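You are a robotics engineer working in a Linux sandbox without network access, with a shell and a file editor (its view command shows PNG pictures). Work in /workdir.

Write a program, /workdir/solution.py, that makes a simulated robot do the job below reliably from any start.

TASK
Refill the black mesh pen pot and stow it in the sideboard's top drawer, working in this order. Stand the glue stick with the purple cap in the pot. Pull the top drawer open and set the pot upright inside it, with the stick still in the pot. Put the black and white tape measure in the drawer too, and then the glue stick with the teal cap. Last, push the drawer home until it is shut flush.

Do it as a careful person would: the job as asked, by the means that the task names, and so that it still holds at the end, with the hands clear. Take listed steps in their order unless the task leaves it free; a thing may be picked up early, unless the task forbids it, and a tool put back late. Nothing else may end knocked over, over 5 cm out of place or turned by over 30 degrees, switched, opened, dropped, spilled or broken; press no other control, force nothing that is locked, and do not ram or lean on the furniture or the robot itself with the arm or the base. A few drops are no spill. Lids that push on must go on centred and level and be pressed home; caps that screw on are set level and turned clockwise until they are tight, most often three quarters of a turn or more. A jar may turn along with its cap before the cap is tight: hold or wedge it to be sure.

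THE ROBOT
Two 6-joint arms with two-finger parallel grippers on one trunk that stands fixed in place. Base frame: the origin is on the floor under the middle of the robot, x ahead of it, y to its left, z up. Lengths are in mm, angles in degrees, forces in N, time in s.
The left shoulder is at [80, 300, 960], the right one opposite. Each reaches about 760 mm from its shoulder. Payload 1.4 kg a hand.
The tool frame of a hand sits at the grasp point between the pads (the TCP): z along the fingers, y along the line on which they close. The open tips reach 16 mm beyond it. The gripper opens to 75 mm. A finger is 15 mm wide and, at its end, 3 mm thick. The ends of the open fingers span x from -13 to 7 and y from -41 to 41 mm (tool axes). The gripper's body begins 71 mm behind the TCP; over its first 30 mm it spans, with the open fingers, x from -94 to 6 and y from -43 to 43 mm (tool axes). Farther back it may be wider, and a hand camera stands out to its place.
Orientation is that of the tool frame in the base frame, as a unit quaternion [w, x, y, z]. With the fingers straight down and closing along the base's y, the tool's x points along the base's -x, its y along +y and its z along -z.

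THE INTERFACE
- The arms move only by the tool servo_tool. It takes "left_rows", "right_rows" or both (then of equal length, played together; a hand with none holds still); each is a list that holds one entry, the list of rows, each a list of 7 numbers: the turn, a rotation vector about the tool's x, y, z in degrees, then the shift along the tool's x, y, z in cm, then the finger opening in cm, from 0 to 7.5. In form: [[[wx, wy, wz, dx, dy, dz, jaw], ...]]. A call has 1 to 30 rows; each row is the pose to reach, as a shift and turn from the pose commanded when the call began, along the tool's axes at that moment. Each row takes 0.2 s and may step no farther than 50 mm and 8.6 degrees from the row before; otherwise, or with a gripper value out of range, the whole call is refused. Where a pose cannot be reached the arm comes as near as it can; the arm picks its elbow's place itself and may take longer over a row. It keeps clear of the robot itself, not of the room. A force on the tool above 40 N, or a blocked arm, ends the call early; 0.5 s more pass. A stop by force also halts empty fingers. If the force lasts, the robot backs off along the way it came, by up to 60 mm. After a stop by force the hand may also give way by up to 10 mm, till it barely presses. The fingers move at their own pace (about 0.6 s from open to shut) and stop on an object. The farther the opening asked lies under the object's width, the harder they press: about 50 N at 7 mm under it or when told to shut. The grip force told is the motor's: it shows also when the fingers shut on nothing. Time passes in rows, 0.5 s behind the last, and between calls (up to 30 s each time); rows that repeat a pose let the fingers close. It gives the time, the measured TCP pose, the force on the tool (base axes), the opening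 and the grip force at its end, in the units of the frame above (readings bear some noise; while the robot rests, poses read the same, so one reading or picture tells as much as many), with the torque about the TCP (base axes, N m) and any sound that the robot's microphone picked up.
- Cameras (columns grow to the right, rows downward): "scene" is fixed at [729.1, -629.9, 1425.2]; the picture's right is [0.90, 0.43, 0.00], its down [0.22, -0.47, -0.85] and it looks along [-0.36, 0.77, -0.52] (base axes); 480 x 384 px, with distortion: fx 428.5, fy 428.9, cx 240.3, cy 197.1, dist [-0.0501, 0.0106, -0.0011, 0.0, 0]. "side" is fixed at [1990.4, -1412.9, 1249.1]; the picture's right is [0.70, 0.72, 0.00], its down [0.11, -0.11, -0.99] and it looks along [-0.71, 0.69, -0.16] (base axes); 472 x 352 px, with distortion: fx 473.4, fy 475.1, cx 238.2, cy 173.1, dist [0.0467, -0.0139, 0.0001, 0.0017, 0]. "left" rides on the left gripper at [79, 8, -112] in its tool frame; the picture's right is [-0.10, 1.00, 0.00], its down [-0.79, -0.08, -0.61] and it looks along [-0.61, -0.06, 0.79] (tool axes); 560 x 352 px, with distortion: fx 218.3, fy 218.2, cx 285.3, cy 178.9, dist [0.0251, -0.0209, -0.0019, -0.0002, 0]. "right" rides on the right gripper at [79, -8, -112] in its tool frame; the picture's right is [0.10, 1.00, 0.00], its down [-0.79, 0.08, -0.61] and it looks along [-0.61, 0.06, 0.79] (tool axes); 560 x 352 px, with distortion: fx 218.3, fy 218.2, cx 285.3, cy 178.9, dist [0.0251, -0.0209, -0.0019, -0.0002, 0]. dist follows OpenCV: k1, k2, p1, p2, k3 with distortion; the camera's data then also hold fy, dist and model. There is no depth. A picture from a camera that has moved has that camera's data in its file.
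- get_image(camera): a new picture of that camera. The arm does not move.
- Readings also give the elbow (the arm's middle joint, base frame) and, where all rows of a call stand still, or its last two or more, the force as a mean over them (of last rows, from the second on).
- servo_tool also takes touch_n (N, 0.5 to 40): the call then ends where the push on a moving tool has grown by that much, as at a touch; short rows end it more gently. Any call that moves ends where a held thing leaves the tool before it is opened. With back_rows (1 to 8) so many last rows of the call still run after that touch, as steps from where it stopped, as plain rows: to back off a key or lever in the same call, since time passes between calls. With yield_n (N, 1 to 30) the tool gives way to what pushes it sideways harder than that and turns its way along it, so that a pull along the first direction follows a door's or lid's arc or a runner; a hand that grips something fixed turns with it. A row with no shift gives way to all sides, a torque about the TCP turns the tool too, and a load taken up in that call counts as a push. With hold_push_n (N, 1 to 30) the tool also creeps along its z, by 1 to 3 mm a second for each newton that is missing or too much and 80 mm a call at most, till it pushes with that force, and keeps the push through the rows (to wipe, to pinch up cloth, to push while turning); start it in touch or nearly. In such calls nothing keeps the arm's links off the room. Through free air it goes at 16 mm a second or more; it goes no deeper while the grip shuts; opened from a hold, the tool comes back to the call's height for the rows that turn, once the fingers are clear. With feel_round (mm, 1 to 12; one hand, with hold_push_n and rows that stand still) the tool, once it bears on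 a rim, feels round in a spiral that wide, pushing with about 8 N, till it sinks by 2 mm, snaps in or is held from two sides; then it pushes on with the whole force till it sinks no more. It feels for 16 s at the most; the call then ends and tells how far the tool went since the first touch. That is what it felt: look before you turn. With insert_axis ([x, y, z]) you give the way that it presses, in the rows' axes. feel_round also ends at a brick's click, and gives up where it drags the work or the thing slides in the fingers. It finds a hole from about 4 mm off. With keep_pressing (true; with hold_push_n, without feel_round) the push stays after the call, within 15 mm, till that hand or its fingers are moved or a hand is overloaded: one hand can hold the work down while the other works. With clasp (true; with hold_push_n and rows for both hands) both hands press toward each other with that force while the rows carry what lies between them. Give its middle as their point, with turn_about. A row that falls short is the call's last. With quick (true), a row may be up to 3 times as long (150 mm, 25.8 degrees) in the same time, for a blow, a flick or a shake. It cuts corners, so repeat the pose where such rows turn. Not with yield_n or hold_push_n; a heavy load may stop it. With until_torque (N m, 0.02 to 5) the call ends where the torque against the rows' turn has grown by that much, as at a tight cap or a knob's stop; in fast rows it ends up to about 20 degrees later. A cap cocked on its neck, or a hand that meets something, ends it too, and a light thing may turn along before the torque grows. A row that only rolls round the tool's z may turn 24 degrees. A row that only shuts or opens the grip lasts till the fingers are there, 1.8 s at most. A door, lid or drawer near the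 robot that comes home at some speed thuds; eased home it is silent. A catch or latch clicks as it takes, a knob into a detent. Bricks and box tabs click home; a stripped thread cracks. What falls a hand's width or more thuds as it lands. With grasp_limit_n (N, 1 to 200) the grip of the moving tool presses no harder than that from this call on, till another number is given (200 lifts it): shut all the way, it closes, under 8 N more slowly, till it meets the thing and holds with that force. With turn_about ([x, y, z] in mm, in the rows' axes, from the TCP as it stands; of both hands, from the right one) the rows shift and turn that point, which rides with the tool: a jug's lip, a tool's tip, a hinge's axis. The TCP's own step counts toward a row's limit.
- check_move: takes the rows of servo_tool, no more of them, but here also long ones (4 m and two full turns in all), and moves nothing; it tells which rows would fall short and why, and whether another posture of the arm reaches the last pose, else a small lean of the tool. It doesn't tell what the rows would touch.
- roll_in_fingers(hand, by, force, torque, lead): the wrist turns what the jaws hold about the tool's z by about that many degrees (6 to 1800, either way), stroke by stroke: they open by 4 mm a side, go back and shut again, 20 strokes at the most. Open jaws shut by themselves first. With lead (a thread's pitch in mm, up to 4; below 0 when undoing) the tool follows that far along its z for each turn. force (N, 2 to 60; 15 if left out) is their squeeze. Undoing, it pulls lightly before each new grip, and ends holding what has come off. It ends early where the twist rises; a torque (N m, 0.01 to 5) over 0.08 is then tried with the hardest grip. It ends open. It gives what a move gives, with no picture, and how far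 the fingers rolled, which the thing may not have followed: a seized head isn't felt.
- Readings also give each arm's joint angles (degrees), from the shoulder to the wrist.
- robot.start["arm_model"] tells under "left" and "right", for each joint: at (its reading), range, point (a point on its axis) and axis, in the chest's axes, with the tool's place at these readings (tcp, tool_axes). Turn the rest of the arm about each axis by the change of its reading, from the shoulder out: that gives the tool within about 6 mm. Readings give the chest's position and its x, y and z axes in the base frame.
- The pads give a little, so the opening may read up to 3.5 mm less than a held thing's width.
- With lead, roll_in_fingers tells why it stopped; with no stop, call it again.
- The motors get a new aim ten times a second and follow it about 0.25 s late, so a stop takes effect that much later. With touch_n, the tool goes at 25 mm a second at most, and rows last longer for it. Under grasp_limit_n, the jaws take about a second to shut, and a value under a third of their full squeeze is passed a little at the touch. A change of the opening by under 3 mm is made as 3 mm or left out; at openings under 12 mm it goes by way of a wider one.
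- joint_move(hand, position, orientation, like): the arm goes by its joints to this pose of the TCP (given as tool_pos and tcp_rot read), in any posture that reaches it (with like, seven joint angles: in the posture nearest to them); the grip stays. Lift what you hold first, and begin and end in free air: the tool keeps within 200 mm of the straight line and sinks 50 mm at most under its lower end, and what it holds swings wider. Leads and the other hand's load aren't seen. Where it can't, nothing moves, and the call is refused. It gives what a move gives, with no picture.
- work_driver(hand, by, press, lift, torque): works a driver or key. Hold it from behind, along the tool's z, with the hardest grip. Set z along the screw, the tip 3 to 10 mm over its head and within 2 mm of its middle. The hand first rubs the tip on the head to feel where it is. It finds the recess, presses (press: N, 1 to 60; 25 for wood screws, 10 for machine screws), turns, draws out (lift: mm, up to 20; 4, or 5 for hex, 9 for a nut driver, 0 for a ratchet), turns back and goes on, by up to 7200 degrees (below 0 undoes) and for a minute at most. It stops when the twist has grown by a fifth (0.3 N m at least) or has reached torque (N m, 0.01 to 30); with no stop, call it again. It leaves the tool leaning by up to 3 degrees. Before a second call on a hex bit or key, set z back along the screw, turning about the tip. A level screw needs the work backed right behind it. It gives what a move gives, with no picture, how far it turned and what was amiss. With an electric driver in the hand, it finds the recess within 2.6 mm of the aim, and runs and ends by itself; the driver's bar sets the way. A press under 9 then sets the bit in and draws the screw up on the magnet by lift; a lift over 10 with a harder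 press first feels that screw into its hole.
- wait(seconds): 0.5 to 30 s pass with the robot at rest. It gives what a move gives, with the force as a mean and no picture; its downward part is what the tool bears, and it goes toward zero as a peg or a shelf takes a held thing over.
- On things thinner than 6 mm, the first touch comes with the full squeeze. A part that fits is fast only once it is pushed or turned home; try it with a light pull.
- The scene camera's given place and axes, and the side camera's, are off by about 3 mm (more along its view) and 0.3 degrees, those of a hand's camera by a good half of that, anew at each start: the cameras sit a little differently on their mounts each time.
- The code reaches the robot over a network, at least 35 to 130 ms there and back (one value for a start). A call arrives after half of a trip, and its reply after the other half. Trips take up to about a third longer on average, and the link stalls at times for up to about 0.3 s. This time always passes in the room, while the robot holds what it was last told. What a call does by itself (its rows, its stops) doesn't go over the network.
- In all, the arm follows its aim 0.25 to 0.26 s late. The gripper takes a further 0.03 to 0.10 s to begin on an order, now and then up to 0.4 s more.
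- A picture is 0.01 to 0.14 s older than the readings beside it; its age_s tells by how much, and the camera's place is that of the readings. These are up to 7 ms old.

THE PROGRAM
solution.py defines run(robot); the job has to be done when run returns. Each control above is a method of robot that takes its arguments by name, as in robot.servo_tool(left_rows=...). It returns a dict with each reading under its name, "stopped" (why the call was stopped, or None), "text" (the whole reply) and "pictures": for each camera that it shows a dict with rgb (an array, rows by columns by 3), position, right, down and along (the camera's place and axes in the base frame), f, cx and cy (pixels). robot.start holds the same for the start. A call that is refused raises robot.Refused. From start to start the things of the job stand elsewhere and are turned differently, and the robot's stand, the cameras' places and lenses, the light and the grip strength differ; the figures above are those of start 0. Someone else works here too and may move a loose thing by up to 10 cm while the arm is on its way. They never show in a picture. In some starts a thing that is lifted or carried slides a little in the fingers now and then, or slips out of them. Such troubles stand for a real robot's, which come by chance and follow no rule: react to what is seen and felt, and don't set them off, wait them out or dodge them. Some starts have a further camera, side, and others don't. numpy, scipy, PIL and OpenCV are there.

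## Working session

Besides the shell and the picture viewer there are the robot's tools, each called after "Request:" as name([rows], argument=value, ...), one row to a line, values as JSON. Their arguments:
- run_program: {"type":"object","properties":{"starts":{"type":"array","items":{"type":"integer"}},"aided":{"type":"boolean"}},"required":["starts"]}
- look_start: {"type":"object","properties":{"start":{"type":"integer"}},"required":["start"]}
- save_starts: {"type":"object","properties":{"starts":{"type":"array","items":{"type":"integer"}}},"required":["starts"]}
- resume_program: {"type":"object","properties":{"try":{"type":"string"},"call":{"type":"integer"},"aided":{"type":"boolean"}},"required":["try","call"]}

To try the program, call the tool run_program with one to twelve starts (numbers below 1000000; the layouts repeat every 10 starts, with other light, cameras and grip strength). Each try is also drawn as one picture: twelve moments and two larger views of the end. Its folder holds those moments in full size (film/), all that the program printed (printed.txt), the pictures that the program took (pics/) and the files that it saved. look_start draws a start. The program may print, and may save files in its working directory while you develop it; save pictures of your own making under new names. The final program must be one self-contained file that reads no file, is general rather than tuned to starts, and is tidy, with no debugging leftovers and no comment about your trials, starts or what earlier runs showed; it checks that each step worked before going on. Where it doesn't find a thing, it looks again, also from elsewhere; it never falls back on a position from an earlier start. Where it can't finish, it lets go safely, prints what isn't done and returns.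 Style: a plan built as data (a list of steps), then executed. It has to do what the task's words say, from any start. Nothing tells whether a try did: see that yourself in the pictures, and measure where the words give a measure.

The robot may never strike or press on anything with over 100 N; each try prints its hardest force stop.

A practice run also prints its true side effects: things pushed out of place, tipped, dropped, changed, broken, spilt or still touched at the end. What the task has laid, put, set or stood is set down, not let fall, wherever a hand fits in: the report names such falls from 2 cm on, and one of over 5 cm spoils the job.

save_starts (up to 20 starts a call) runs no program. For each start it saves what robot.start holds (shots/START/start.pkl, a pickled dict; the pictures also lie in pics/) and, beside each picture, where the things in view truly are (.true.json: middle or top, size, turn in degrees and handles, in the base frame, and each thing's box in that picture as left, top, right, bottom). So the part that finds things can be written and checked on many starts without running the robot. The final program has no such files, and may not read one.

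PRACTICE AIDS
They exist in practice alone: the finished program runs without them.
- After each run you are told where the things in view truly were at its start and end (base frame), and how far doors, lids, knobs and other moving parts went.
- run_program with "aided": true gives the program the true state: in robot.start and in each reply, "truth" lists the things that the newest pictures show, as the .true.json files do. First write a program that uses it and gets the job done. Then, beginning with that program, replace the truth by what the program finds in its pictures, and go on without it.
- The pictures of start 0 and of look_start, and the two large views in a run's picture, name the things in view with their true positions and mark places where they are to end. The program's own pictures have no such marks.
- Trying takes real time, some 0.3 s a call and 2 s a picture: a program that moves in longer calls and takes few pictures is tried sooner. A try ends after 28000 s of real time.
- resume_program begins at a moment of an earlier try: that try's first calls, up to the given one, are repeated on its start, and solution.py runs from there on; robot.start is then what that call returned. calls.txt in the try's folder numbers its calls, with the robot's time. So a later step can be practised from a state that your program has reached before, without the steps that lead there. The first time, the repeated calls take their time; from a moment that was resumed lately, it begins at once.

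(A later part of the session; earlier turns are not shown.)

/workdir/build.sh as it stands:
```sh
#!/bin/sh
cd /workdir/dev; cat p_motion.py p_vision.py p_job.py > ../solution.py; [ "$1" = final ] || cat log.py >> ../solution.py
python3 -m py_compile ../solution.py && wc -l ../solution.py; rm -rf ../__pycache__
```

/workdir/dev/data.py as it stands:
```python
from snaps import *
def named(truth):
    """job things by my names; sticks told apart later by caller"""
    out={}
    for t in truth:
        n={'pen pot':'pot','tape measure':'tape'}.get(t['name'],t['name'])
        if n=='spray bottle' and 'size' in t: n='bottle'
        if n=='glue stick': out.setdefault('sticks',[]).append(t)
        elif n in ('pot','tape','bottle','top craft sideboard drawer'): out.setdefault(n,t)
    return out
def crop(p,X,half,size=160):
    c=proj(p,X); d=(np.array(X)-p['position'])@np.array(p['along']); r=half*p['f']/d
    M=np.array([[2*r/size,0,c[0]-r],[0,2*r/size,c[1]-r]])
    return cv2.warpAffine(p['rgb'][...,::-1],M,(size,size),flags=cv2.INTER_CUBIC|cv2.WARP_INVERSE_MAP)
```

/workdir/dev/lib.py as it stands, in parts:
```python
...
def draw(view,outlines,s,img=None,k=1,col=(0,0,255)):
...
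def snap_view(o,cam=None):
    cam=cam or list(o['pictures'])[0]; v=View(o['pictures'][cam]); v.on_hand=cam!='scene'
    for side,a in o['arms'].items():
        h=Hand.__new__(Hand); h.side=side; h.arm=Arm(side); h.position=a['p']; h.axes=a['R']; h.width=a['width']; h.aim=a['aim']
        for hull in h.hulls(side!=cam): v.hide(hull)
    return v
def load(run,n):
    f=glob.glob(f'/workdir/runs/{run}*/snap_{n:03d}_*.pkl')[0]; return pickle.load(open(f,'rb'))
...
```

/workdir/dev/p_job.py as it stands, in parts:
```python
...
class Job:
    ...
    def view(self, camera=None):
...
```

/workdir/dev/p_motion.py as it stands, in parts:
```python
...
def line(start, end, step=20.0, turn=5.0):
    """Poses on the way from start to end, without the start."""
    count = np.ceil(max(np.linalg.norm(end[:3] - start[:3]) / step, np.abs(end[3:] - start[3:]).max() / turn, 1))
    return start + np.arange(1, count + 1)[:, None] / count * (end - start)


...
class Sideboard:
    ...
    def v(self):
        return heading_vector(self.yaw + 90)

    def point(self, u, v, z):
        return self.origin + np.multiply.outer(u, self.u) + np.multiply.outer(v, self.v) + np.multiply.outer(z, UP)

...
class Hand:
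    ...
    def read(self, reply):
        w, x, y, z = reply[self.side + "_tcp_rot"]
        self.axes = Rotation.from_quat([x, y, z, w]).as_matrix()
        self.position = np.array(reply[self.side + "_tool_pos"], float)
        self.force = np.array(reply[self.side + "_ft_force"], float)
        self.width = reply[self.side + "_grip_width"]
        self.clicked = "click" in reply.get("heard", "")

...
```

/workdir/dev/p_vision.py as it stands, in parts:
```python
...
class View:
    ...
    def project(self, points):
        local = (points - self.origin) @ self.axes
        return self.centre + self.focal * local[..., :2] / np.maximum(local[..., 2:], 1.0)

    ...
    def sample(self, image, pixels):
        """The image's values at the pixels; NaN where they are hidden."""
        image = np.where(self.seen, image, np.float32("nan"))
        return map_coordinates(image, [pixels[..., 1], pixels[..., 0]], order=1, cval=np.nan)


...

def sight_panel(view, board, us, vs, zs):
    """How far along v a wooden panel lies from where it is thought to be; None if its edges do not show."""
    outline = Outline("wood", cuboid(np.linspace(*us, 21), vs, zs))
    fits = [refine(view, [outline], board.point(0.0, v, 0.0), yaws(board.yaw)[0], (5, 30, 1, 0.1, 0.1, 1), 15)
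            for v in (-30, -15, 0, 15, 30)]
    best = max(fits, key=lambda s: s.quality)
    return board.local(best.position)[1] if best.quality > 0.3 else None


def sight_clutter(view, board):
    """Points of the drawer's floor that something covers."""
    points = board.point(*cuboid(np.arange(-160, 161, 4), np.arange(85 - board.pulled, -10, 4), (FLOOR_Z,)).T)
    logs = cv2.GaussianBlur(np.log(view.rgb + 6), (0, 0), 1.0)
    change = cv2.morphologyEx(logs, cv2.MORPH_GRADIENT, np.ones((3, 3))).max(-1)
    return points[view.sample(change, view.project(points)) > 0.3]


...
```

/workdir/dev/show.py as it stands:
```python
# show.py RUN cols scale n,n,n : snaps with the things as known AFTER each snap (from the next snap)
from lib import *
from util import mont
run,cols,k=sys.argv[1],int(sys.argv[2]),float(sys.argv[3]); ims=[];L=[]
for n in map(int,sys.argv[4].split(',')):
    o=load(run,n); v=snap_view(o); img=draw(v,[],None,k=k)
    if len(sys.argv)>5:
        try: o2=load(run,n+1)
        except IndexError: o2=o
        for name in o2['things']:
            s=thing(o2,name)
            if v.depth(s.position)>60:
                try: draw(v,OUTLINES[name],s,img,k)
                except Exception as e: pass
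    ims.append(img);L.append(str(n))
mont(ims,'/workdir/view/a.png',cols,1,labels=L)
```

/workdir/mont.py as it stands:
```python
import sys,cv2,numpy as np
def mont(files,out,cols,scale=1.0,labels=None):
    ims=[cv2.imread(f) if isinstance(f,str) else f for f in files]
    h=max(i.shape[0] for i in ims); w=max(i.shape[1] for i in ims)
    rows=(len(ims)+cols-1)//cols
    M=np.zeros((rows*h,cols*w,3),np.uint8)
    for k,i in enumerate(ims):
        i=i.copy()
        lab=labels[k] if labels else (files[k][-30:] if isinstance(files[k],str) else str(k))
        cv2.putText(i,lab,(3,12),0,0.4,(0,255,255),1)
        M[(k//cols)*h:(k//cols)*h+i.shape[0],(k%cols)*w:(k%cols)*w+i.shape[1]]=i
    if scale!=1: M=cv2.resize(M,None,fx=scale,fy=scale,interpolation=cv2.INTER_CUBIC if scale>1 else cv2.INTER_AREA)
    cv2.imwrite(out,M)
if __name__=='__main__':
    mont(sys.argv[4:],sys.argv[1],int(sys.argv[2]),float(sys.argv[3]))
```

Request:
run_program(starts=[0])

```text
start 0: the program ran to its end; ended at 318 s after 179 calls; force stops 1, the hardest at 40 N; side effects: none; picture: runs/008_start0/film.png
truly, at the start (base frame, mm): glue stick middle [565.0, 477.0, 848.0], turned -44.0 degrees; pen pot middle [601.0, 255.0, 849.0], turned 120.0 degrees; top craft sideboard drawer middle [675.0, 180.0, 630.0], slid to 0.0 (shut 0.0, open 308.0); tape measure middle [322.0, 447.0, 833.0], turned -5.0 degrees; glue stick middle [466.0, 487.0, 848.0], turned 131.0 degrees; sponge middle [445.0, 332.0, 816.0]; spray bottle middle [629.0, 516.0, 935.0], turned -45.0 degrees; hot glue stick middle [706.0, 185.0, 818.0], slid to 0.0 (shut 0.0, open 29.0); plywood gift tag middle [714.0, 389.0, 801.0], turned -49.0 degrees; spray bottle trigger middle [603.0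, 542.0, 1025.0], turned to -0.0 degrees (shut 0.0, open 20.0); glue gun switch middle [729.0, 159.0, 838.0], slid to 0.0 (shut 0.0, open 10.0); cordless glue gun middle [733.0, 101.0, 818.0], turned -45.0 degrees; glue gun trigger middle [722.0, 114.0, 818.0], slid to -0.0 (shut 0.0, open 10.0); silicone glue mat middle [728.0, 106.0, 801.0], turned -135.0 degrees; plywood gift tag middle [806.0, 297.0, 801.0], turned -135.0 degrees
truly, at the end (base frame, mm): glue stick middle [728.0, 162.0, 628.0], turned -153.0 degrees; pen pot middle [728.0, 158.0, 624.0], turned 59.0 degrees; top craft sideboard drawer middle [675.0, 180.0, 630.0], slid to -0.0 (shut 0.0, open 308.0); tape measure middle [647.0, 221.0, 609.0], turned -4.0 degrees; glue stick middle [574.0, 278.0, 624.0], turned 57.0 degrees; sponge middle [445.0, 332.0, 816.0]; spray bottle trigger middle [603.0, 542.0, 1025.0], turned to -0.0 degrees (shut 0.0, open 20.0); spray bottle middle [629.0, 516.0, 935.0], turned -45.0 degrees
truly, parts that move: top craft sideboard drawer slides from 0 (shut) to 308 (open) mm: 0 at the start, 0 to 246.3 on the way, -0 at the end; hot glue stick slides from 0 (shut) to 29 (open) mm: 0 at the start, 0 to 0 on the way, 0 at the end; spray bottle trigger turns from 0 (shut) to 20 (open) degrees: -0 at the start, -0 to -0 on the way, -0 at the end; glue gun switch slides from 0 (shut) to 10 (open) mm: 0 at the start, 0 to 0 on the way, 0 at the end; glue gun trigger slides from 0 (shut) to 10 (open) mm: -0 at the start, -0 to -0 on the way, -0 at the end; middle craft sideboard drawer slides from 0 (shut) to 308 (open) mm: 0 at the start, 0 to 0 on the way, 0 at the end; left craft sideboard door turns from 0 (shut) to 108 (open) degrees: 0 at the start, 0 to 0 on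 the way, 0 at the end
check failed: pull the top drawer open
```

```bash
cd /workdir && sed -n '/^> travel (left,.*1012/,$p' runs/008_start0/log.txt | cut -c1-170
```

```text
(no output)
```

View /workdir/runs/008_start0/film.png

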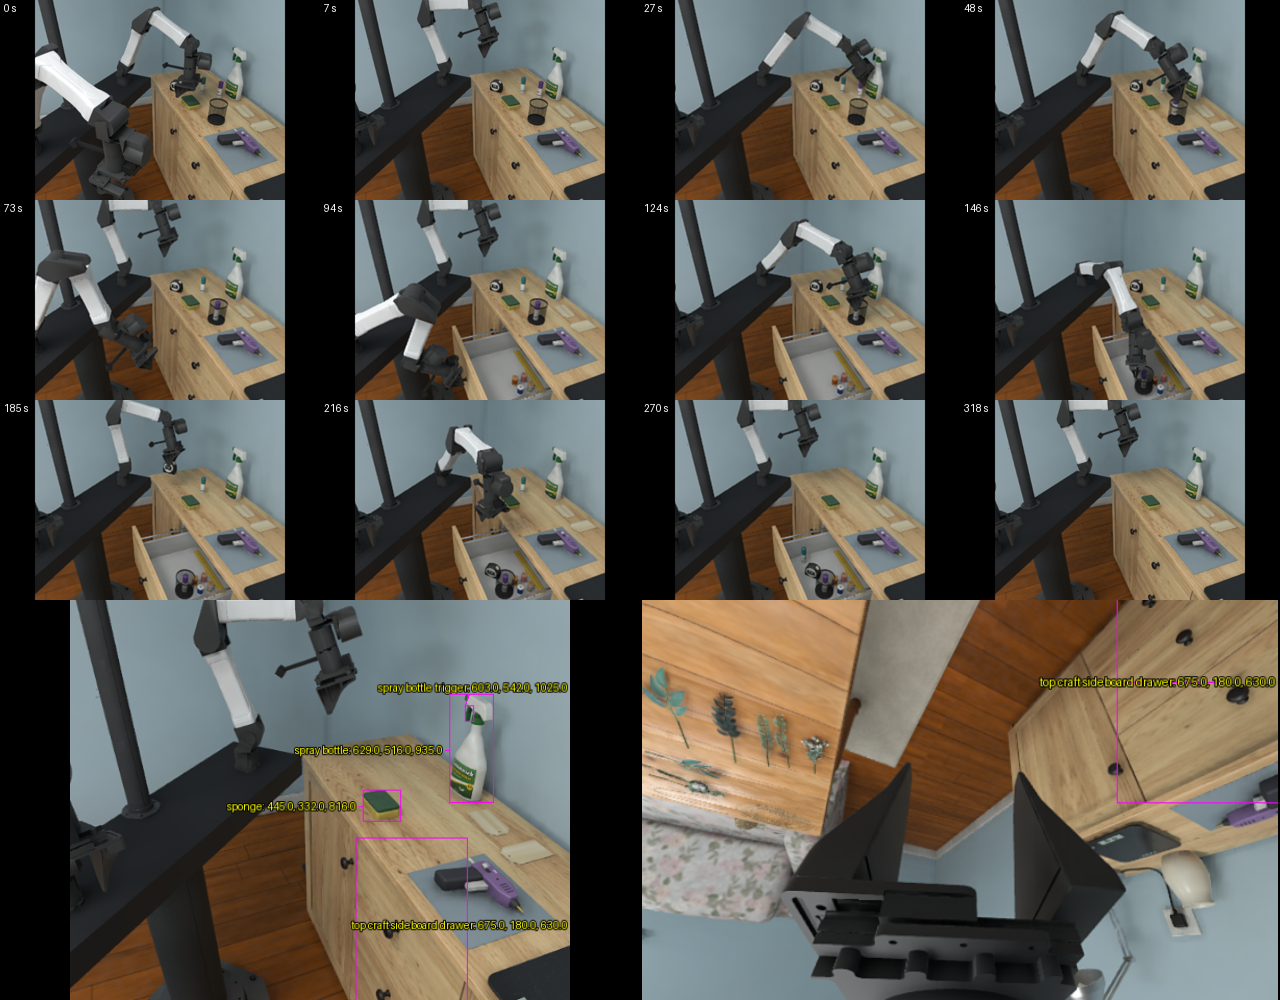

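```bash
cd /workdir && sed -n '/look_over (pot)/,$p' runs/008_start0/log.txt | cut -c1-150 | grep -v '^ *snap' | head -230
```

```text
> look_over (pot)
 < spot (pot,.,140) True S([596.4 253.6 796.5] yaw175 tilt0 q0.90) raw S([602.5 252.0 799.6] yaw175 tilt2 q0.90)
 < spot (tape,.,140) False S([312.4 449.8 800.3] yaw-6 tilt0 q0.97) raw None
 < spot (teal stick,.,140) False S([452.1 483.4 797.1] yaw-147 tilt0 q0.77) raw S([525.7 418.1 810.8] yaw179 tilt0 q0.24)
< look_over  True 
l #23 t39 aim [561.5 255.9 1005.6 -3.8 40.0 0.0] err [-2.3 -1.1 0.3] F [-6.2 -0.4 -2.4] w23.0  
l #24 t40 aim [563.7 257.0 1005.3 -3.8 40.0 0.0] err [-1.9 -0.5 0.4] F [-5.9 -0.7 -3.1] w23.0  
< spot (pot,.,20) True S([597.1 256.7 799.8] yaw171 tilt0 q0.54) raw S([604.4 251.4 801.3] yaw171 tilt3 q0.54)
l #26 t43 aim [597.1 256.7 1004.9 -3.8 40.0 0.0] err [-2.0 -1.2 0.7] F [-6.6 -0.8 -3.2] w23.0  
> set_down ([597.1 256.7 804.0])
 l #27 t45 aim [597.1 256.7 959.9 -3.8 40.0 0.0] err [-1.4 -0.9 1.1] F [2.5 -0.4 2.8] w23.0  
 l #28 t47 aim [597.1 256.7 914.9 -3.8 40.0 0.0] err [-1.1 -0.5 6.7] F [0.8 -0.9 1.3] w23.0  
 l #29 t48 aim [597.1 256.7 910.9 -3.8 40.0 0.0] err [-1.4 -0.5 6.7] F [-1.0 -0.6 0.4] w23.0  
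 l #30 t49 aim [597.1 256.7 906.9 -3.8 40.0 0.0] err [-1.5 -0.5 6.2] F [-0.2 0.0 1.7] w23.0  
 l #31 t50 aim [597.1 256.7 902.9 -3.8 40.0 0.0] err [-1.0 -0.7 6.5] F [0.6 -0.1 1.5] w23.0  
 l #32 t51 aim [597.1 256.7 898.9 -3.8 40.0 0.0] err [-0.7 -0.7 6.2] F [0.3 -1.2 2.4] w23.0  
 l #33 t52 aim [597.1 256.7 894.9 -3.8 40.0 0.0] err [-0.5 -0.8 5.7] F [0.8 -0.5 1.3] w23.0  
 l #34 t54 aim [597.1 256.7 890.9 -3.8 40.0 0.0] err [-0.1 -0.6 5.9] F [-0.8 0.0 1.3] w23.0  
 l #35 t55 aim [597.1 256.7 886.9 -3.8 40.0 0.0] err [0.1 -0.8 5.2] F [1.0 0.0 1.6] w23.0  
 l #36 t56 aim [597.1 256.7 882.9 -3.8 40.0 0.0] err [0.6 -0.3 7.3] F [3.4 -1.5 1.8] w23.0  
 l #37 t57 aim [597.1 256.7 878.9 -3.8 40.0 0.0] err [3.3 -0.8 11.3] F [1.1 0.0 4.0] w23.0  
 l #38 t58 aim [597.1 256.7 874.9 -3.8 40.0 0.0] err [5.0 -1.3 15.4] F [1.7 -0.2 4.0] w23.0  
 l #39 t59 aim [597.1 256.7 880.9 -3.8 40.0 0.0] err [5.0 -1.2 9.7] F [-0.5 -0.2 2.1] w23.0  
 l #40 t60 aim [597.1 256.7 880.9 -3.8 40.0 0.0] err [3.4 -1.1 8.4] F [-2.5 0.5 1.8] w33.0  
 l #41 t63 aim [597.1 256.7 945.9 -3.8 40.0 0.0] err [-0.8 -0.5 -11.4] F [-0.3 -0.7 -2.4] w33.0  
> travel (left,[517.1 262.0 949.8 -3.8 40.0 0.0])
 l #42 t65 aim [517.1 262.0 949.8 -3.8 40.0 0.0] err [1.0 0.1 -3.6] F [4.4 -0.4 1.1] w33.0  
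=== fill_pot -> None board ([559.0 82.3 -0.0],-45.1,0.0)
=== pot_filled (purple stick)
< spot (pot,.,140) True S([603.1 255.5 798.5] yaw175 tilt0 q0.69) raw S([604.1 253.3 799.2] yaw175 tilt1 q0.69)
< spot_stick_in_pot (.) True [9.3 0.9 0.0] raw S([618.7 256.0 796.3] yaw0 tilt4 q0.86)
=== pot_filled -> True board ([559.0 82.3 -0.0],-45.1,0.0)
=== open_drawer ()
> travel (left,[270.0 390.0 1040.0 20.0 20.0 0.0])
 l #44 t69 aim [270.0 390.0 1040.0 20.0 20.0 0.0] err [-0.5 -0.5 -3.0] F [0.2 -1.1 -2.5] w33.0  
> travel (right,[403.1 -73.0 760.0 44.9 45.0 0.0])
 r #45 t73 aim [403.1 -73.0 760.0 44.9 45.0 0.0] err [1.1 -2.1 1.3] F [-1.5 -1.7 0.9] w62.1  
< spot_knob ([559.0 82.3 660.0],knobs,(300,0,54),0.6) [571.2 83.5 669.3] 
> travel (right,[504.2 16.8 669.3 44.9 57.0 0.0])
 r #47 t76 aim [504.2 16.8 669.3 44.9 57.0 0.0] err [2.2 -2.4 4.2] F [-1.5 -2.6 3.4] w62.1  
r #48 t77 aim [504.2 16.8 669.3 44.9 57.0 0.0] err [2.2 -2.3 4.2] F [-2.1 -2.4 3.5] w62.1  
r #49 t78 aim [502.0 19.1 665.2 44.9 57.0 0.0] err [0.9 -1.8 3.1] F [-1.5 -1.1 2.2] w62.1  
< spot_knob ([564.4 76.8 669.3],knob,(42,20,42),0.4) [561.3 73.4 671.3] 
r #51 t80 aim [534.4 46.6 671.3 44.9 57.0 0.0] err [2.9 -1.5 5.2] F [-5.8 -5.2 5.4] w62.1  
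r #52 t81 aim [531.5 48.2 666.0 44.9 57.0 0.0] err [1.2 -1.9 3.3] F [-2.5 -1.9 3.4] w62.1  
r #53 t82 aim [533.2 48.5 668.0 44.9 57.0 0.0] err [0.8 -1.6 2.4] F [-2.2 -1.7 2.2] w62.1  
< spot_knob ([561.3 73.4 671.3],knob,(18,0,18),0.4) [561.9 73.3 670.1] 
r #55 t85 aim [559.1 70.5 670.1 44.9 57.0 0.0] err [3.2 -1.1 6.5] F [-5.0 -3.4 3.1] w62.1  
r #56 t86 aim [555.8 71.6 663.6 44.9 57.0 0.0] err [1.5 -2.3 3.0] F [-2.3 -2.0 2.2] w62.1  
r #57 t87 aim [557.6 72.7 667.0 44.9 57.0 0.0] err [0.8 -2.2 1.3] F [-2.0 -1.4 0.9] w62.1  
< spot_knob ([561.9 73.3 670.1],knob,(18,0,18),0.4) [561.6 73.7 669.5] 
r #59 t89 aim [557.6 72.7 667.0 44.9 57.0 0.0] err [-0.5 -1.1 1.1] F [-4.7 -3.2 1.9] w34.2  
r #60 t94 aim [369.8 -114.3 667.0 44.9 57.0 0.0] err [10.0 7.4 -1.8] F [9.1 8.3 -2.6] w34.2  
r #61 t95 aim [375.0 -109.1 667.0 44.9 57.0 0.0] err [5.0 2.6 -1.5] F [1.5 3.8 -0.7] w34.2  
r #62 t97 aim [375.0 -109.1 667.0 44.9 57.0 0.0] err [6.3 3.7 -1.4] F [0.4 0.9 0.0] w70.2  
r #63 t100 aim [364.6 -118.4 717.0 44.9 57.0 0.0] err [0.1 0.7 -2.5] F [-0.5 0.9 -3.9] w70.2  
> travel (right,[270.0 -390.0 1040.0 -20.0 20.0 0.0])
 r #64 t104 aim [270.0 -390.0 1040.0 -20.0 20.0 0.0] err [-0.3 1.5 -1.6] F [-2.1 1.5 -2.9] w70.2  
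=== open_drawer -> None board ([564.4 76.8 0.0],-45.1,251.2)
=== drawer_open ()
> travel (right,[270.0 -390.0 1040.0 -20.0 20.0 0.0])
> travel (left,[431.5 49.7 900.0 -34.0 5.0 0.0])
 l #65 t108 aim [431.5 49.7 900.0 -34.0 5.0 0.0] err [0.9 1.5 4.3] F [-6.5 4.0 -1.9] w33.0  
panel None
panel -0.3
=== drawer_open -> False board ([564.4 76.8 0.0],-45.1,251.2)
=== stow (pot,(70,135))
> pick (pot,.)
 < plan_grasp (pot,.) (pot,35.3,30,39.0,89.0) 
 > travel (left,[543.0 260.7 948.5 35.3 30.0 0.0])
  l #67 t112 aim [543.0 260.7 948.5 35.3 30.0 0.0] err [-1.8 -1.7 2.6] F [-4.4 0.8 -1.9] w29.9  
 > look_over (pot)
  < spot (pot,.,140) True S([600.7 256.0 798.7] yaw-153 tilt0 q0.76) raw S([606.0 256.7 800.9] yaw-153 tilt2 q0.76)
  < spot (tape,.,140) False S([310.0 450.3 800.3] yaw-6 tilt0 q0.97) raw S([405.0 425.3 788.0] yaw90 tilt0 q0.24)
  < spot (teal stick,.,140) True S([463.4 496.2 804.1] yaw-152 tilt0 q0.86) raw S([464.4 490.4 794.6] yaw-152 tilt2 q0.86)
  < spot_stick_in_pot (.) True [6.9 7.1 0.0] raw S([610.2 264.4 798.6] yaw-0 tilt2 q0.71)
 < look_over  True 
 < plan_grasp (pot,.) (pot,-4.7,30,-39.0,89.0) 
 > close_in ((pot,-4.7,30,-39.0,89.0))
  > travel (left,[597.6 217.1 937.7 -4.7 30.0 0.0])
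   l #69 t117 aim [597.6 217.1 937.7 -4.7 30.0 0.0] err [-1.6 2.0 3.9] F [-7.3 1.8 -1.8] w29.9  
  l #70 t119 aim [597.6 217.1 925.7 -4.7 30.0 0.0] err [0.6 1.6 5.5] F [0.5 0.0 0.5] w29.9  
  l #71 t120 aim [596.9 215.5 920.3 -4.7 30.0 0.0] err [0.6 2.5 2.4] F [0.1 -0.1 0.1] w29.9  
  l #72 t121 aim [597.0 214.6 923.3 -4.7 30.0 0.0] err [-0.2 2.1 -0.7] F [-6.1 1.6 -2.1] w29.9  
  < spot (pot,.,20) True S([600.3 251.4 800.6] yaw-176 tilt0 q0.61) raw S([602.3 248.9 800.0] yaw-176 tilt2 q0.61)
  l #74 t124 aim [597.1 212.5 889.6 -4.7 30.0 0.0] err [1.6 1.4 8.3] F [0.4 0.2 1.8] w29.9  
  l #75 t125 aim [595.6 211.1 881.3 -4.7 30.0 0.0] err [1.2 1.8 7.2] F [0.5 0.1 0.6] w29.9  
  < spot (pot,.,20) True S([601.1 251.0 799.6] yaw175 tilt0 q0.53) raw S([602.2 249.3 799.0] yaw175 tilt1 q0.53)
 < close_in  True 
 l #77 t127 aim [595.6 211.1 881.3 -4.7 30.0 0.0] err [1.3 1.4 5.9] F [2.5 -0.1 1.3] w5.4  
 l #78 t129 aim [595.6 211.1 911.3 -4.7 30.0 0.0] err [-3.8 2.0 -5.8] F [-7.6 2.0 -3.4] w5.4  
 l #79 t132 aim [566.0 216.0 1011.3 -4.7 30.0 0.0] err [-2.3 2.0 -17.7] F [0.1 0.3 -4.1] w5.4  
> travel (left,[511.1 -30.3 923.2 -62.7 30.0 0.0])
 l #80 t136 aim [511.1 -30.3 923.2 -62.7 30.0 0.0] err [-2.6 3.4 -2.9] F [-10.9 6.9 -4.4] w5.4  
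l #81 t139 aim [511.1 -30.3 773.2 -62.7 30.0 0.0] err [-2.9 2.1 1.2] F [-3.5 2.7 0.0] w5.3  
l #82 t141 aim [511.1 -30.3 728.2 -62.7 30.0 0.0] err [-2.4 2.0 1.6] F [0.7 -0.4 0.9] w5.3  
l #83 t142 aim [513.5 -32.2 726.6 -62.7 30.0 0.0] err [-6.1 4.2 -3.7] F [-7.0 3.8 0.7] w5.3  
l #84 t143 aim [517.2 -34.5 731.9 -62.7 30.0 0.0] err [-4.4 3.2 -2.2] F [-6.2 3.5 0.2] w5.3  
> set_down ([545.8 -12.4 576.0])
 l #85 t145 aim [517.2 -34.5 686.9 -62.7 30.0 0.0] err [-6.8 4.6 -2.6] F [-6.3 3.2 1.4] w5.3  
 l #86 t146 aim [517.2 -34.5 682.9 -62.7 30.0 0.0] err [-6.9 4.2 -2.7] F [-5.3 2.6 1.2] w5.3  
 l #87 t147 aim [517.2 -34.5 678.9 -62.7 30.0 0.0] err [-7.2 4.6 -2.4] F [-5.2 1.7 0.7] w5.3  
 l #88 t148 aim [517.2 -34.5 674.9 -62.7 30.0 0.0] err [-7.5 4.9 -4.1] F [-6.8 3.3 1.6] w5.3  
 l #89 t149 aim [517.2 -34.5 670.9 -62.7 30.0 0.0] err [-6.5 3.8 -3.6] F [-4.6 2.5 1.3] w5.3  
 l #90 t150 aim [517.2 -34.5 666.9 -62.7 30.0 0.0] err [-5.3 3.3 -0.5] F [-4.4 3.5 1.6] w5.3  
 l #91 t151 aim [517.2 -34.5 662.9 -62.7 30.0 0.0] err [-3.9 2.1 2.9] F [-5.1 4.4 2.4] w5.3  
 l #92 t152 aim [517.2 -34.5 658.9 -62.7 30.0 0.0] err [-1.0 -0.4 6.5] F [-5.3 2.7 4.4] w5.3  
 l #93 t154 aim [517.2 -34.5 664.9 -62.7 30.0 0.0] err [-1.2 -0.8 1.2] F [-0.1 -0.3 -1.4] w5.3  
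 l #94 t155 aim [517.2 -34.5 664.9 -62.7 30.0 0.0] err [-0.8 -0.8 -0.1] F [-0.9 0.2 0.7] w22.3  
 l #95 t158 aim [517.2 -34.5 729.9 -62.7 30.0 0.0] err [-1.3 0.5 -9.7] F [3.1 -1.7 -2.9] w22.3  
l #96 t161 aim [511.1 -30.3 923.2 -62.7 30.0 0.0] err [0.7 0.7 -3.2] F [-3.1 1.9 -2.4] w22.3  
=== stow -> None board ([564.4 76.8 0.0],-45.1,251.2)
=== stowed (pot,(70,135))
> travel (left,[431.5 49.7 900.0 -34.0 5.0 0.0])
 l #97 t163 aim [431.5 49.7 900.0 -34.0 5.0 0.0] err [-1.2 -2.7 -4.9] F [8.7 -5.3 1.5] w22.3  
< spot (pot,.,50) True S([546.4 -7.6 578.9] yaw139 tilt0 q0.62) raw S([553.8 -13.4 582.8] yaw139 tilt2 q0.62)
< spot_stick_in_pot (.) True [8.3 -3.6 0.0] raw S([554.2 -12.4 582.9] yaw-0 tilt1 q0.46)
=== stowed -> True board ([564.4 76.8 0.0],-45.1,251.2)
=== stow (tape,(-40,185))
> pick (tape,.)
 < plan_grasp (tape,.) (tape,-6.4,20,0,46.0) 
 > travel (left,[253.1 456.7 950.3 -6.4 20.0 0.0])
  l #99 t168 aim [253.1 456.7 950.3 -6.4 20.0 0.0] err [-1.1 -0.8 -1.9] F [-0.2 -0.2 0.0] w72.2  
 > look_over (tape)
  < spot (tape,.,140) True S([315.9 448.0 804.2] yaw-3 tilt0 q0.93) raw S([316.9 450.3 804.6] yaw-3 tilt1 q0.93)
  < spot (teal stick,.,140) False S([469.3 493.9 804.1] yaw-152 tilt0 q0.86) raw S([466.7 493.3 794.0] yaw171 tilt2 q0.56)
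 < look_over  True 
 < plan_grasp (tape,.) (tape,-3.0,20,0,46.0) 
 > close_in ((tape,-3.0,20,0,46.0))
  > travel (left,[315.9 448.0 900.2 -3.0 20.0 0.0])
   l #101 t172 aim [315.9 448.0 900.2 -3.0 20.0 0.0] err [1.1 0.8 2.6] F [-1.4 0.8 1.8] w72.2  
  l #102 t173 aim [315.9 448.0 888.2 -3.0 20.0 0.0] err [1.6 0.9 3.8] F [-1.2 0.5 1.1] w72.2  
  l #103 t174 aim [314.4 447.1 884.4 -3.0 20.0 0.0] err [1.8 0.7 3.3] F [-0.4 -0.4 1.4] w72.2  
  < spot (tape,.,20) True S([317.8 447.2 804.5] yaw-4 tilt0 q0.94) raw S([319.4 447.9 804.5] yaw-4 tilt1 q0.94)
  l #105 t177 aim [317.8 447.2 850.5 -3.0 20.0 0.0] err [1.9 0.9 2.9] F [-0.9 0.8 1.1] w72.2  
  l #106 t178 aim [315.9 446.4 847.5 -3.0 20.0 0.0] err [2.1 0.1 2.4] F [-0.3 0.5 2.1] w72.2  
  < spot (tape,.,20) True S([319.5 446.9 803.0] yaw-4 tilt0 q0.77) raw S([321.3 446.7 803.1] yaw-4 tilt2 q0.77)
 < close_in  True 
 l #108 t180 aim [315.9 446.4 847.5 -3.0 20.0 0.0] err [1.8 0.7 2.5] F [-1.2 0.4 1.8] w31.6  
 l #109 t182 aim [315.9 446.4 877.5 -3.0 20.0 0.0] err [-7.0 -5.1 -10.6] F [0.3 0.1 -5.0] w31.6  
 l #110 t184 aim [289.8 431.5 977.5 -3.0 20.0 0.0] err [-4.7 -3.8 -10.9] F [0.5 0.9 -3.4] w31.6  
> travel (left,[464.6 47.9 886.0 -1.9 20.0 0.0])
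 l #111 t190 aim [464.6 47.9 886.0 -1.9 20.0 0.0] err [-5.5 2.6 -6.6] F [-5.1 3.6 -3.4] w31.6  
l #112 t193 aim [464.6 47.9 736.0 -1.9 20.0 0.0] err [-4.8 1.0 -2.2] F [-1.0 0.9 -0.8] w31.6  
l #113 t195 aim [464.6 47.9 691.0 -1.9 20.0 0.0] err [-6.7 2.5 -3.5] F [-1.6 1.5 -2.4] w31.6  
l #114 t196 aim [471.2 45.4 694.5 -1.9 20.0 0.0] err [-6.6 1.3 -4.7] F [-4.6 3.1 -0.9] w31.6  
> set_down ([464.6 47.9 576.0])
 l #115 t198 aim [471.2 45.4 649.5 -1.9 20.0 0.0] err [-8.7 1.8 -3.4] F [-3.4 1.0 -0.8] w31.6  
 l #116 t199 aim [471.2 45.4 645.5 -1.9 20.0 0.0] err [-9.9 2.4 -4.1] F [-4.1 2.3 0.2] w31.6  
 l #117 t200 aim [471.2 45.4 641.5 -1.9 20.0 0.0] err [-9.4 2.2 -4.6] F [-3.6 2.3 -0.2] w31.6  
 l #118 t201 aim [471.2 45.4 637.5 -1.9 20.0 0.0] err [-8.9 1.9 -4.2] F [-4.4 1.7 0.4] w31.6  
 l #119 t202 aim [471.2 45.4 633.5 -1.9 20.0 0.0] err [-9.4 2.5 -4.6] F [-4.8 2.4 0.8] w31.6  
 l #120 t203 aim [471.2 45.4 629.5 -1.9 20.0 0.0] err [-7.2 0.9 -0.8] F [-3.7 1.9 0.8] w31.6  
 l #121 t204 aim [471.2 45.4 625.5 -1.9 20.0 0.0] err [-3.7 -1.4 2.6] F [-4.2 2.4 1.8] w31.6  
 l #122 t205 aim [471.2 45.4 621.5 -1.9 20.0 0.0] err [-1.4 -2.7 6.2] F [-5.5 2.5 4.2] w31.6  
 l #123 t206 aim [471.2 45.4 627.5 -1.9 20.0 0.0] err [-1.3 -2.9 0.6] F [-0.7 -0.5 0.5] w31.6  
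 l #124 t208 aim [471.2 45.4 627.5 -1.9 20.0 0.0] err [-0.5 -3.7 0.9] F [1.5 -0.9 -1.6] w47.8  
 l #125 t211 aim [471.2 45.4 692.5 -1.9 20.0 0.0] err [-1.7 -1.9 -7.2] F [2.7 -3.0 -2.1] w47.8  
l #126 t214 aim [464.6 47.9 886.0 -1.9 20.0 0.0] err [-1.8 0.9 -10.8] F [0.4 0.6 -2.4] w47.8  
=== stow -> None board ([564.4 76.8 0.0],-45.1,251.2)
=== stowed (tape,(-40,185))
> travel (left,[431.5 49.7 900.0 -34.0 5.0 0.0])
 l #127 t216 aim [431.5 49.7 900.0 -34.0 5.0 0.0] err [1.4 1.6 2.2] F [-4.4 4.0 -0.7] w47.8  
< spot (tape,.,50) True S([475.8 60.9 578.1] yaw-4 tilt0 q0.80) raw S([469.7 37.9 577.5] yaw-4 tilt4 q0.80)
=== stowed -> True board ([564.4 76.8 0.0],-45.1,251.2)
=== stow (teal stick,(-55,115))
> pick (teal stick,.)
 < plan_grasp (teal stick,.) (teal stick,25.4,20,0,86.0) 
 > travel (left,[445.9 482.8 954.1 25.4 20.0 0.0])
  l #129 t221 aim [445.9 482.8 954.1 25.4 20.0 0.0] err [-0.5 -2.5 0.8] F [-5.2 -3.3 -3.1] w61.7  
 > look_over (teal stick)
  < spot (teal stick,.,140) True S([473.0 489.7 796.5] yaw-161 tilt0 q0.84) raw S([469.0 490.4 795.9] yaw-161 tilt1 q0.84)
 < look_over  True 
 < plan_grasp (teal stick,.) (teal stick,24.7,20,0,86.0) 
 > close_in ((teal stick,24.7,20,0,86.0))
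  > travel (left,[473.0 489.7 932.5 24.7 20.0 0.0])
   l #131 t223 aim [473.0 489.7 932.5 24.7 20.0 0.0] err [-3.5 -0.8 -0.2] F [-4.7 -1.6 -0.7] w61.7  
  l #132 t225 aim [473.0 489.7 920.5 24.7 20.0 0.0] err [0.7 0.9 6.4] F [-1.1 0.2 1.8] w61.7  
  l #133 t226 aim [472.3 488.8 914.1 24.7 20.0 0.0] err [0.3 1.3 5.0] F [-0.3 0.3 1.9] w61.7  
  < spot (teal stick,.,20) True S([473.3 486.6 796.2] yaw-169 tilt0 q0.82) raw S([470.7 487.2 796.2] yaw-169 tilt1 q0.82)
  l #135 t228 aim [473.3 486.6 882.2 24.7 20.0 0.0] err [0.9 1.3 5.2] F [0.0 -0.1 1.2] w61.7  
  l #136 t230 aim [472.4 485.3 877.0 24.7 20.0 0.0] err [0.9 0.7 4.7] F [0.1 0.6 1.3] w61.7  
  < spot (teal stick,.,20) True S([472.0 486.9 797.7] yaw-178 tilt0 q0.80) raw S([470.6 487.4 797.8] yaw-178 tilt1 q0.80)
 < close_in  True 
 l #138 t232 aim [472.4 485.3 877.0 24.7 20.0 0.0] err [1.0 0.9 4.6] F [-0.8 1.0 2.1] w23.6  
 l #139 t234 aim [472.4 485.3 907.0 24.7 20.0 0.0] err [-2.6 -0.7 -10.5] F [-1.1 -0.3 -2.8] w23.6  
 l #140 t236 aim [445.0 473.0 1007.0 24.7 20.0 0.0] err [-0.1 -0.2 -10.9] F [0.3 -0.2 -2.3] w23.6  
> travel (left,[397.5 94.0 917.6 -46.4 20.0 0.0])
 l #141 t241 aim [397.5 94.0 917.6 -46.4 20.0 0.0] err [-2.6 3.4 -0.8] F [-4.1 1.9 -1.1] w23.6  
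l #142 t244 aim [397.5 94.0 767.6 -46.4 20.0 0.0] err [2.2 -1.7 3.8] F [0.0 0.1 1.8] w23.5  
l #143 t246 aim [397.5 94.0 722.6 -46.4 20.0 0.0] err [1.0 -0.6 2.4] F [-0.7 -0.1 1.1] w23.5  
l #144 t247 aim [396.5 94.6 720.2 -46.4 20.0 0.0] err [2.3 -1.5 3.1] F [0.6 0.0 2.2] w23.5  
> set_down ([397.5 94.0 576.0])
 l #145 t249 aim [396.5 94.6 677.6 -46.4 20.0 0.0] err [-2.3 0.6 1.1] F [-1.7 1.8 1.5] w23.5  
 l #146 t250 aim [396.5 94.6 673.6 -46.4 20.0 0.0] err [-2.6 0.6 1.3] F [-3.1 1.6 1.8] w23.5  
 l #147 t252 aim [396.5 94.6 669.6 -46.4 20.0 0.0] err [-2.2 0.3 0.9] F [-3.0 0.4 1.4] w23.5  
 l #148 t253 aim [396.5 94.6 665.6 -46.4 20.0 0.0] err [-2.1 0.6 0.9] F [-3.2 1.9 2.7] w23.5  
 l #149 t254 aim [396.5 94.6 661.6 -46.4 20.0 0.0] err [-2.1 0.5 1.5] F [-3.2 1.3 1.8] w23.5  
 l #150 t255 aim [396.5 94.6 657.6 -46.4 20.0 0.0] err [-2.0 0.4 1.0] F [-3.0 0.9 1.6] w23.5  
 l #151 t256 aim [396.5 94.6 653.6 -46.4 20.0 0.0] err [-1.1 -0.1 3.5] F [-3.1 1.8 3.3] w23.5  
 l #152 t257 aim [396.5 94.6 649.6 -46.4 20.0 0.0] err [-0.5 -1.0 7.4] F [-3.7 2.4 6.3] w23.5  
 l #153 t258 aim [396.5 94.6 645.6 -46.4 20.0 0.0] err [0.9 -1.9 10.8] F [-4.3 2.3 10.0] w23.5  
 l #154 t259 aim [396.5 94.6 651.6 -46.4 20.0 0.0] err [1.2 -2.0 5.2] F [-2.7 0.7 6.6] w23.5  
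 l #155 t261 aim [396.5 94.6 651.6 -46.4 20.0 0.0] err [1.1 -2.4 5.8] F [0.9 0.4 0.1] w33.5  
 l #156 t264 aim [396.5 94.6 716.6 -46.4 20.0 0.0] err [-0.9 -0.4 -6.0] F [2.4 -0.9 -2.9] w33.5  
l #157 t267 aim [397.5 94.0 917.6 -46.4 20.0 0.0] err [-1.5 1.7 -8.7] F [-0.5 1.9 -2.8] w33.5  
=== stow -> None board ([564.4 76.8 0.0],-45.1,251.2)
=== stowed (teal stick,(-55,115))
> travel (left,[270.0 390.0 1040.0 20.0 20.0 0.0])
 l #158 t270 aim [270.0 390.0 1040.0 20.0 20.0 0.0] err [-0.2 -0.3 -4.5] F [0.2 -0.4 -1.1] w33.5  
> travel (right,[432.5 -36.7 900.0 35.3 5.0 0.0])
 r #159 t274 aim [432.5 -36.7 900.0 35.3 5.0 0.0] err [2.2 -2.3 3.1] F [-7.7 -5.7 -2.3] w70.2  
< spot (teal stick,.,50) True S([392.7 127.1 567.1] yaw-150 tilt0 q0.55) raw S([408.2 127.3 565.6] yaw-150 tilt3 q0.55)
=== stowed -> True board ([564.4 76.8 0.0],-45.1,251.2)
=== shut_drawer ()
> travel (right,[399.8 -171.9 680.0 44.9 57.0 0.0])
 r #161 t278 aim [399.8 -171.9 680.0 44.9 57.0 0.0] err [-0.2 0.2 1.3] F [0.3 1.4 3.2] w0.0  
r #162 t282 aim [449.4 -122.5 680.0 44.9 57.0 0.0] err [-10.5 -12.7 -5.6] F [-5.8 -5.8 6.7] w0.0  
r #163 t286 aim [584.8 12.4 680.0 44.9 57.0 0.0] err [-11.0 -12.2 -8.4] F [-13.6 -11.0 8.0] w0.0  
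r #164 t288 aim [587.7 15.2 680.0 44.9 57.0 0.0] err [-11.0 -12.6 -8.2] F [-12.8 -10.4 8.3] w0.0  
r #165 t290 aim [590.5 18.0 680.0 44.9 57.0 0.0] err [-11.2 -12.6 -8.3] F [-12.4 -10.4 8.1] w0.0  
r #166 t291 aim [593.3 20.9 680.0 44.9 57.0 0.0] err [-10.6 -12.5 -8.3] F [-13.5 -10.1 8.7] w0.0  
r #167 t293 aim [596.2 23.7 680.0 44.9 57.0 0.0] err [-10.7 -12.0 -8.1] F [-14.4 -10.6 8.1] w0.0  
r #168 t295 aim [599.0 26.5 680.0 44.9 57.0 0.0] err [-9.8 -11.4 -8.1] F [-13.2 -9.1 6.9] w0.0  
r #169 t296 aim [601.8 29.3 680.0 44.9 57.0 0.0] err [-10.2 -11.6 -8.4] F [-18.6 -12.0 10.0] w0.0  
r #170 t298 aim [604.7 32.1 680.0 44.9 57.0 0.0] err [-9.8 -11.5 -7.9] F [-14.2 -10.5 7.5] w0.0  
r #171 t300 aim [607.5 35.0 680.0 44.9 57.0 0.0] err [-9.5 -10.9 -8.0] F [-13.3 -10.3 7.7] w0.0  
r #172 t301 aim [610.3 37.8 680.0 44.9 57.0 0.0] err [-9.0 -10.4 -7.9] F [-13.1 -8.9 6.7] w0.0  
r #173 t303 aim [613.2 40.6 680.0 44.9 57.0 0.0] err [-9.0 -10.6 -7.9] F [-12.7 -9.1 7.7] w0.0  
r #174 t305 aim [616.0 43.4 680.0 44.9 57.0 0.0] err [-8.8 -10.3 -7.9] F [-13.1 -9.3 6.4] w0.0  
```

```bash
cd /workdir && tail -14 runs/008_start0/log.txt | cut -c1-200; grep -n '^ *snap' runs/008_start0/log.txt | tr '\n' ' '; cd dev; python3 show.py 008 2 1.2 15,20,25,29
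```

```text
r #174 t305 aim [616.0 43.4 680.0 44.9 57.0 0.0] err [-8.8 -10.3 -7.9] F [-13.1 -9.3 6.4] w0.0  
r #175 t306 aim [618.8 46.3 680.0 44.9 57.0 0.0] err [-8.7 -11.5 -8.8] F [-13.5 -9.8 6.3] w0.0  
r #176 t308 aim [621.7 49.1 680.0 44.9 57.0 0.0] err [-10.1 -14.2 -11.1] F [1.7 0.8 -0.6] w0.0 click stopped in row 4 (right hand): the force on the tool passed its limit at 40 N (the readings are fro
r #177 t311 aim [547.8 -28.6 668.9 45.6 53.7 1.7] err [-3.9 1.2 -8.6] F [2.9 2.4 -3.4] w0.0  
=== shut_drawer -> None board ([564.4 76.8 0.0],-45.1,0.0)
=== drawer_shut ()
> travel (right,[408.6 -78.5 760.0 44.9 45.0 0.0])
 r #178 t314 aim [408.6 -78.5 760.0 44.9 45.0 0.0] err [-0.8 -0.6 -3.8] F [3.2 0.6 -1.0] w62.6  
=== drawer_shut -> True board ([564.4 76.8 0.0],-45.1,0.0)
=== clear_hands ()
> travel (left,[270.0 390.0 1040.0 20.0 20.0 0.0])
> travel (right,[270.0 -390.0 1040.0 -20.0 20.0 0.0])
 r #179 t318 aim [270.0 -390.0 1040.0 -20.0 20.0 0.0] err [-4.1 3.9 -2.7] F [-0.2 1.4 -2.0] w62.6  
=== clear_hands -> None board ([564.4 76.8 0.0],-45.1,0.0)
4:snap 1 scene 7:snap 2 scene 12: snap 3 scene 24:  snap 4 left 36:  snap 5 left 40:  snap 6 left 44:  snap 7 left 53: snap 8 left 60:snap 9 left 83:snap 10 left 92: snap 11 right 98: snap 12 right 103: snap 13 right 108: snap 14 right 122:snap 15 left 132:  snap 16 left 145:  snap 17 left 149:  snap 18 left 178:snap 19 left 188:  snap 20 left 198:  snap 21 left 202:  snap 22 left 230:snap 23 left 239:  snap 24 left 248:  snap 25 left 252:  snap 26 left 283:snap 27 right Traceback (most recent call last):
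  File "/workdir/dev/show.py", line 6, in <module>
    o=load(run,n); v=snap_view(o); img=draw(v,[],None,k=k)
  File "/workdir/dev/lib.py", line 38, in load
    f=glob.glob(f'/workdir/runs/{run}*/snap_{n:03d}_*.pkl')[0]; return pickle.load(open(f,'rb'))
      ~~~~~~~~~~~~~~~~~~~~~~~~~~~~~~~~~~~~~~~~~~~~~~~~~~~~~^^^
IndexError: list index out of range
```

```bash
cd /workdir/dev; python3 show.py 008 2 1.2 15,19,23,27
```

```text
(no output)
```

View /workdir/view/a.png

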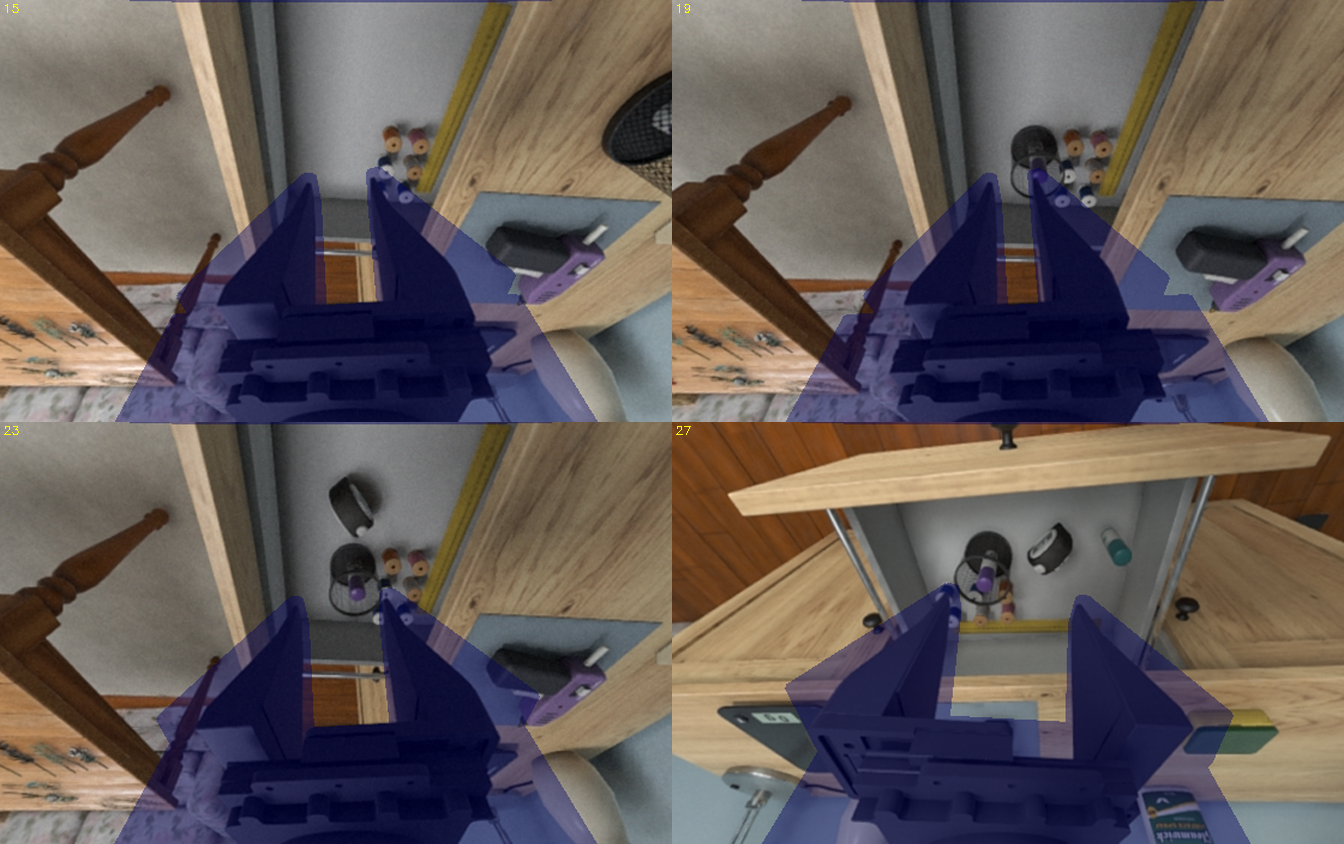

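```bash
cd /workdir/dev && python3 - <<'E'
s=open('p_vision.py').read()
a=s.index('def sight_panel'); b=s.index('def sight_clutter')
s=s[:a]+'''def sight_edge(view, board, vs, z):
    """The v, among these, of a front edge of the wood at this height; None if none shows."""
    us, slopes = np.arange(-160, 161, 8), np.arange(-0.12, 0.13, 0.015)
    lines = board.point(us, vs[:, None, None] + slopes[:, None] * us, z)
    behind, before = (view.sample(view.colours["wood"], view.project(lines + d * board.v)) for d in (4, -4))
    steps = np.nan_to_num(behind - before).mean(-1).max(-1)
    return vs[steps.argmax()] if steps.max() > 0.2 else None


'''+s[b:]
open('p_vision.py','w').write(s)
E
cat > t_edge.py <<'E'
from lib import *
from util import mont
run=sys.argv[1]; ims=[]
for n in map(int,sys.argv[2].split(',')):
    o=load(run,n); v=snap_view(o); b=Sideboard(*o['board'])
    top=sight_edge(v,b,np.arange(-35,56,2.),778); fr=sight_edge(v,b,np.arange(-330,-50,2.),777); print(n,top,fr,b.pulled)
    img=draw(v,[],None,k=1.2)
    for p in v.project(sight_clutter(v,b)): cv2.circle(img,tuple(((p+.5)*1.2).astype(int)),1,(0,0,255),-1)
    for vv,z in((top,778),(fr,777)):
        if vv is not None:
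            P=(v.project(b.point(np.array([-160,160]),vv,z))*1.2).astype(int); cv2.line(img,tuple(P[0]),tuple(P[1]),(0,255,0),1)
    ims+=[img,cv2.resize(cv2.cvtColor((v.colours['wood']*255).astype(np.uint8),cv2.COLOR_GRAY2BGR),None,fx=1.2,fy=1.2)]
mont(ims,'/workdir/view/a.png',2,1)
E
python3 t_edge.py 008 15,23
```

```text
15 7.0 -230.0 251.16224765364424
23 7.0 -230.0 251.16224765364424
```

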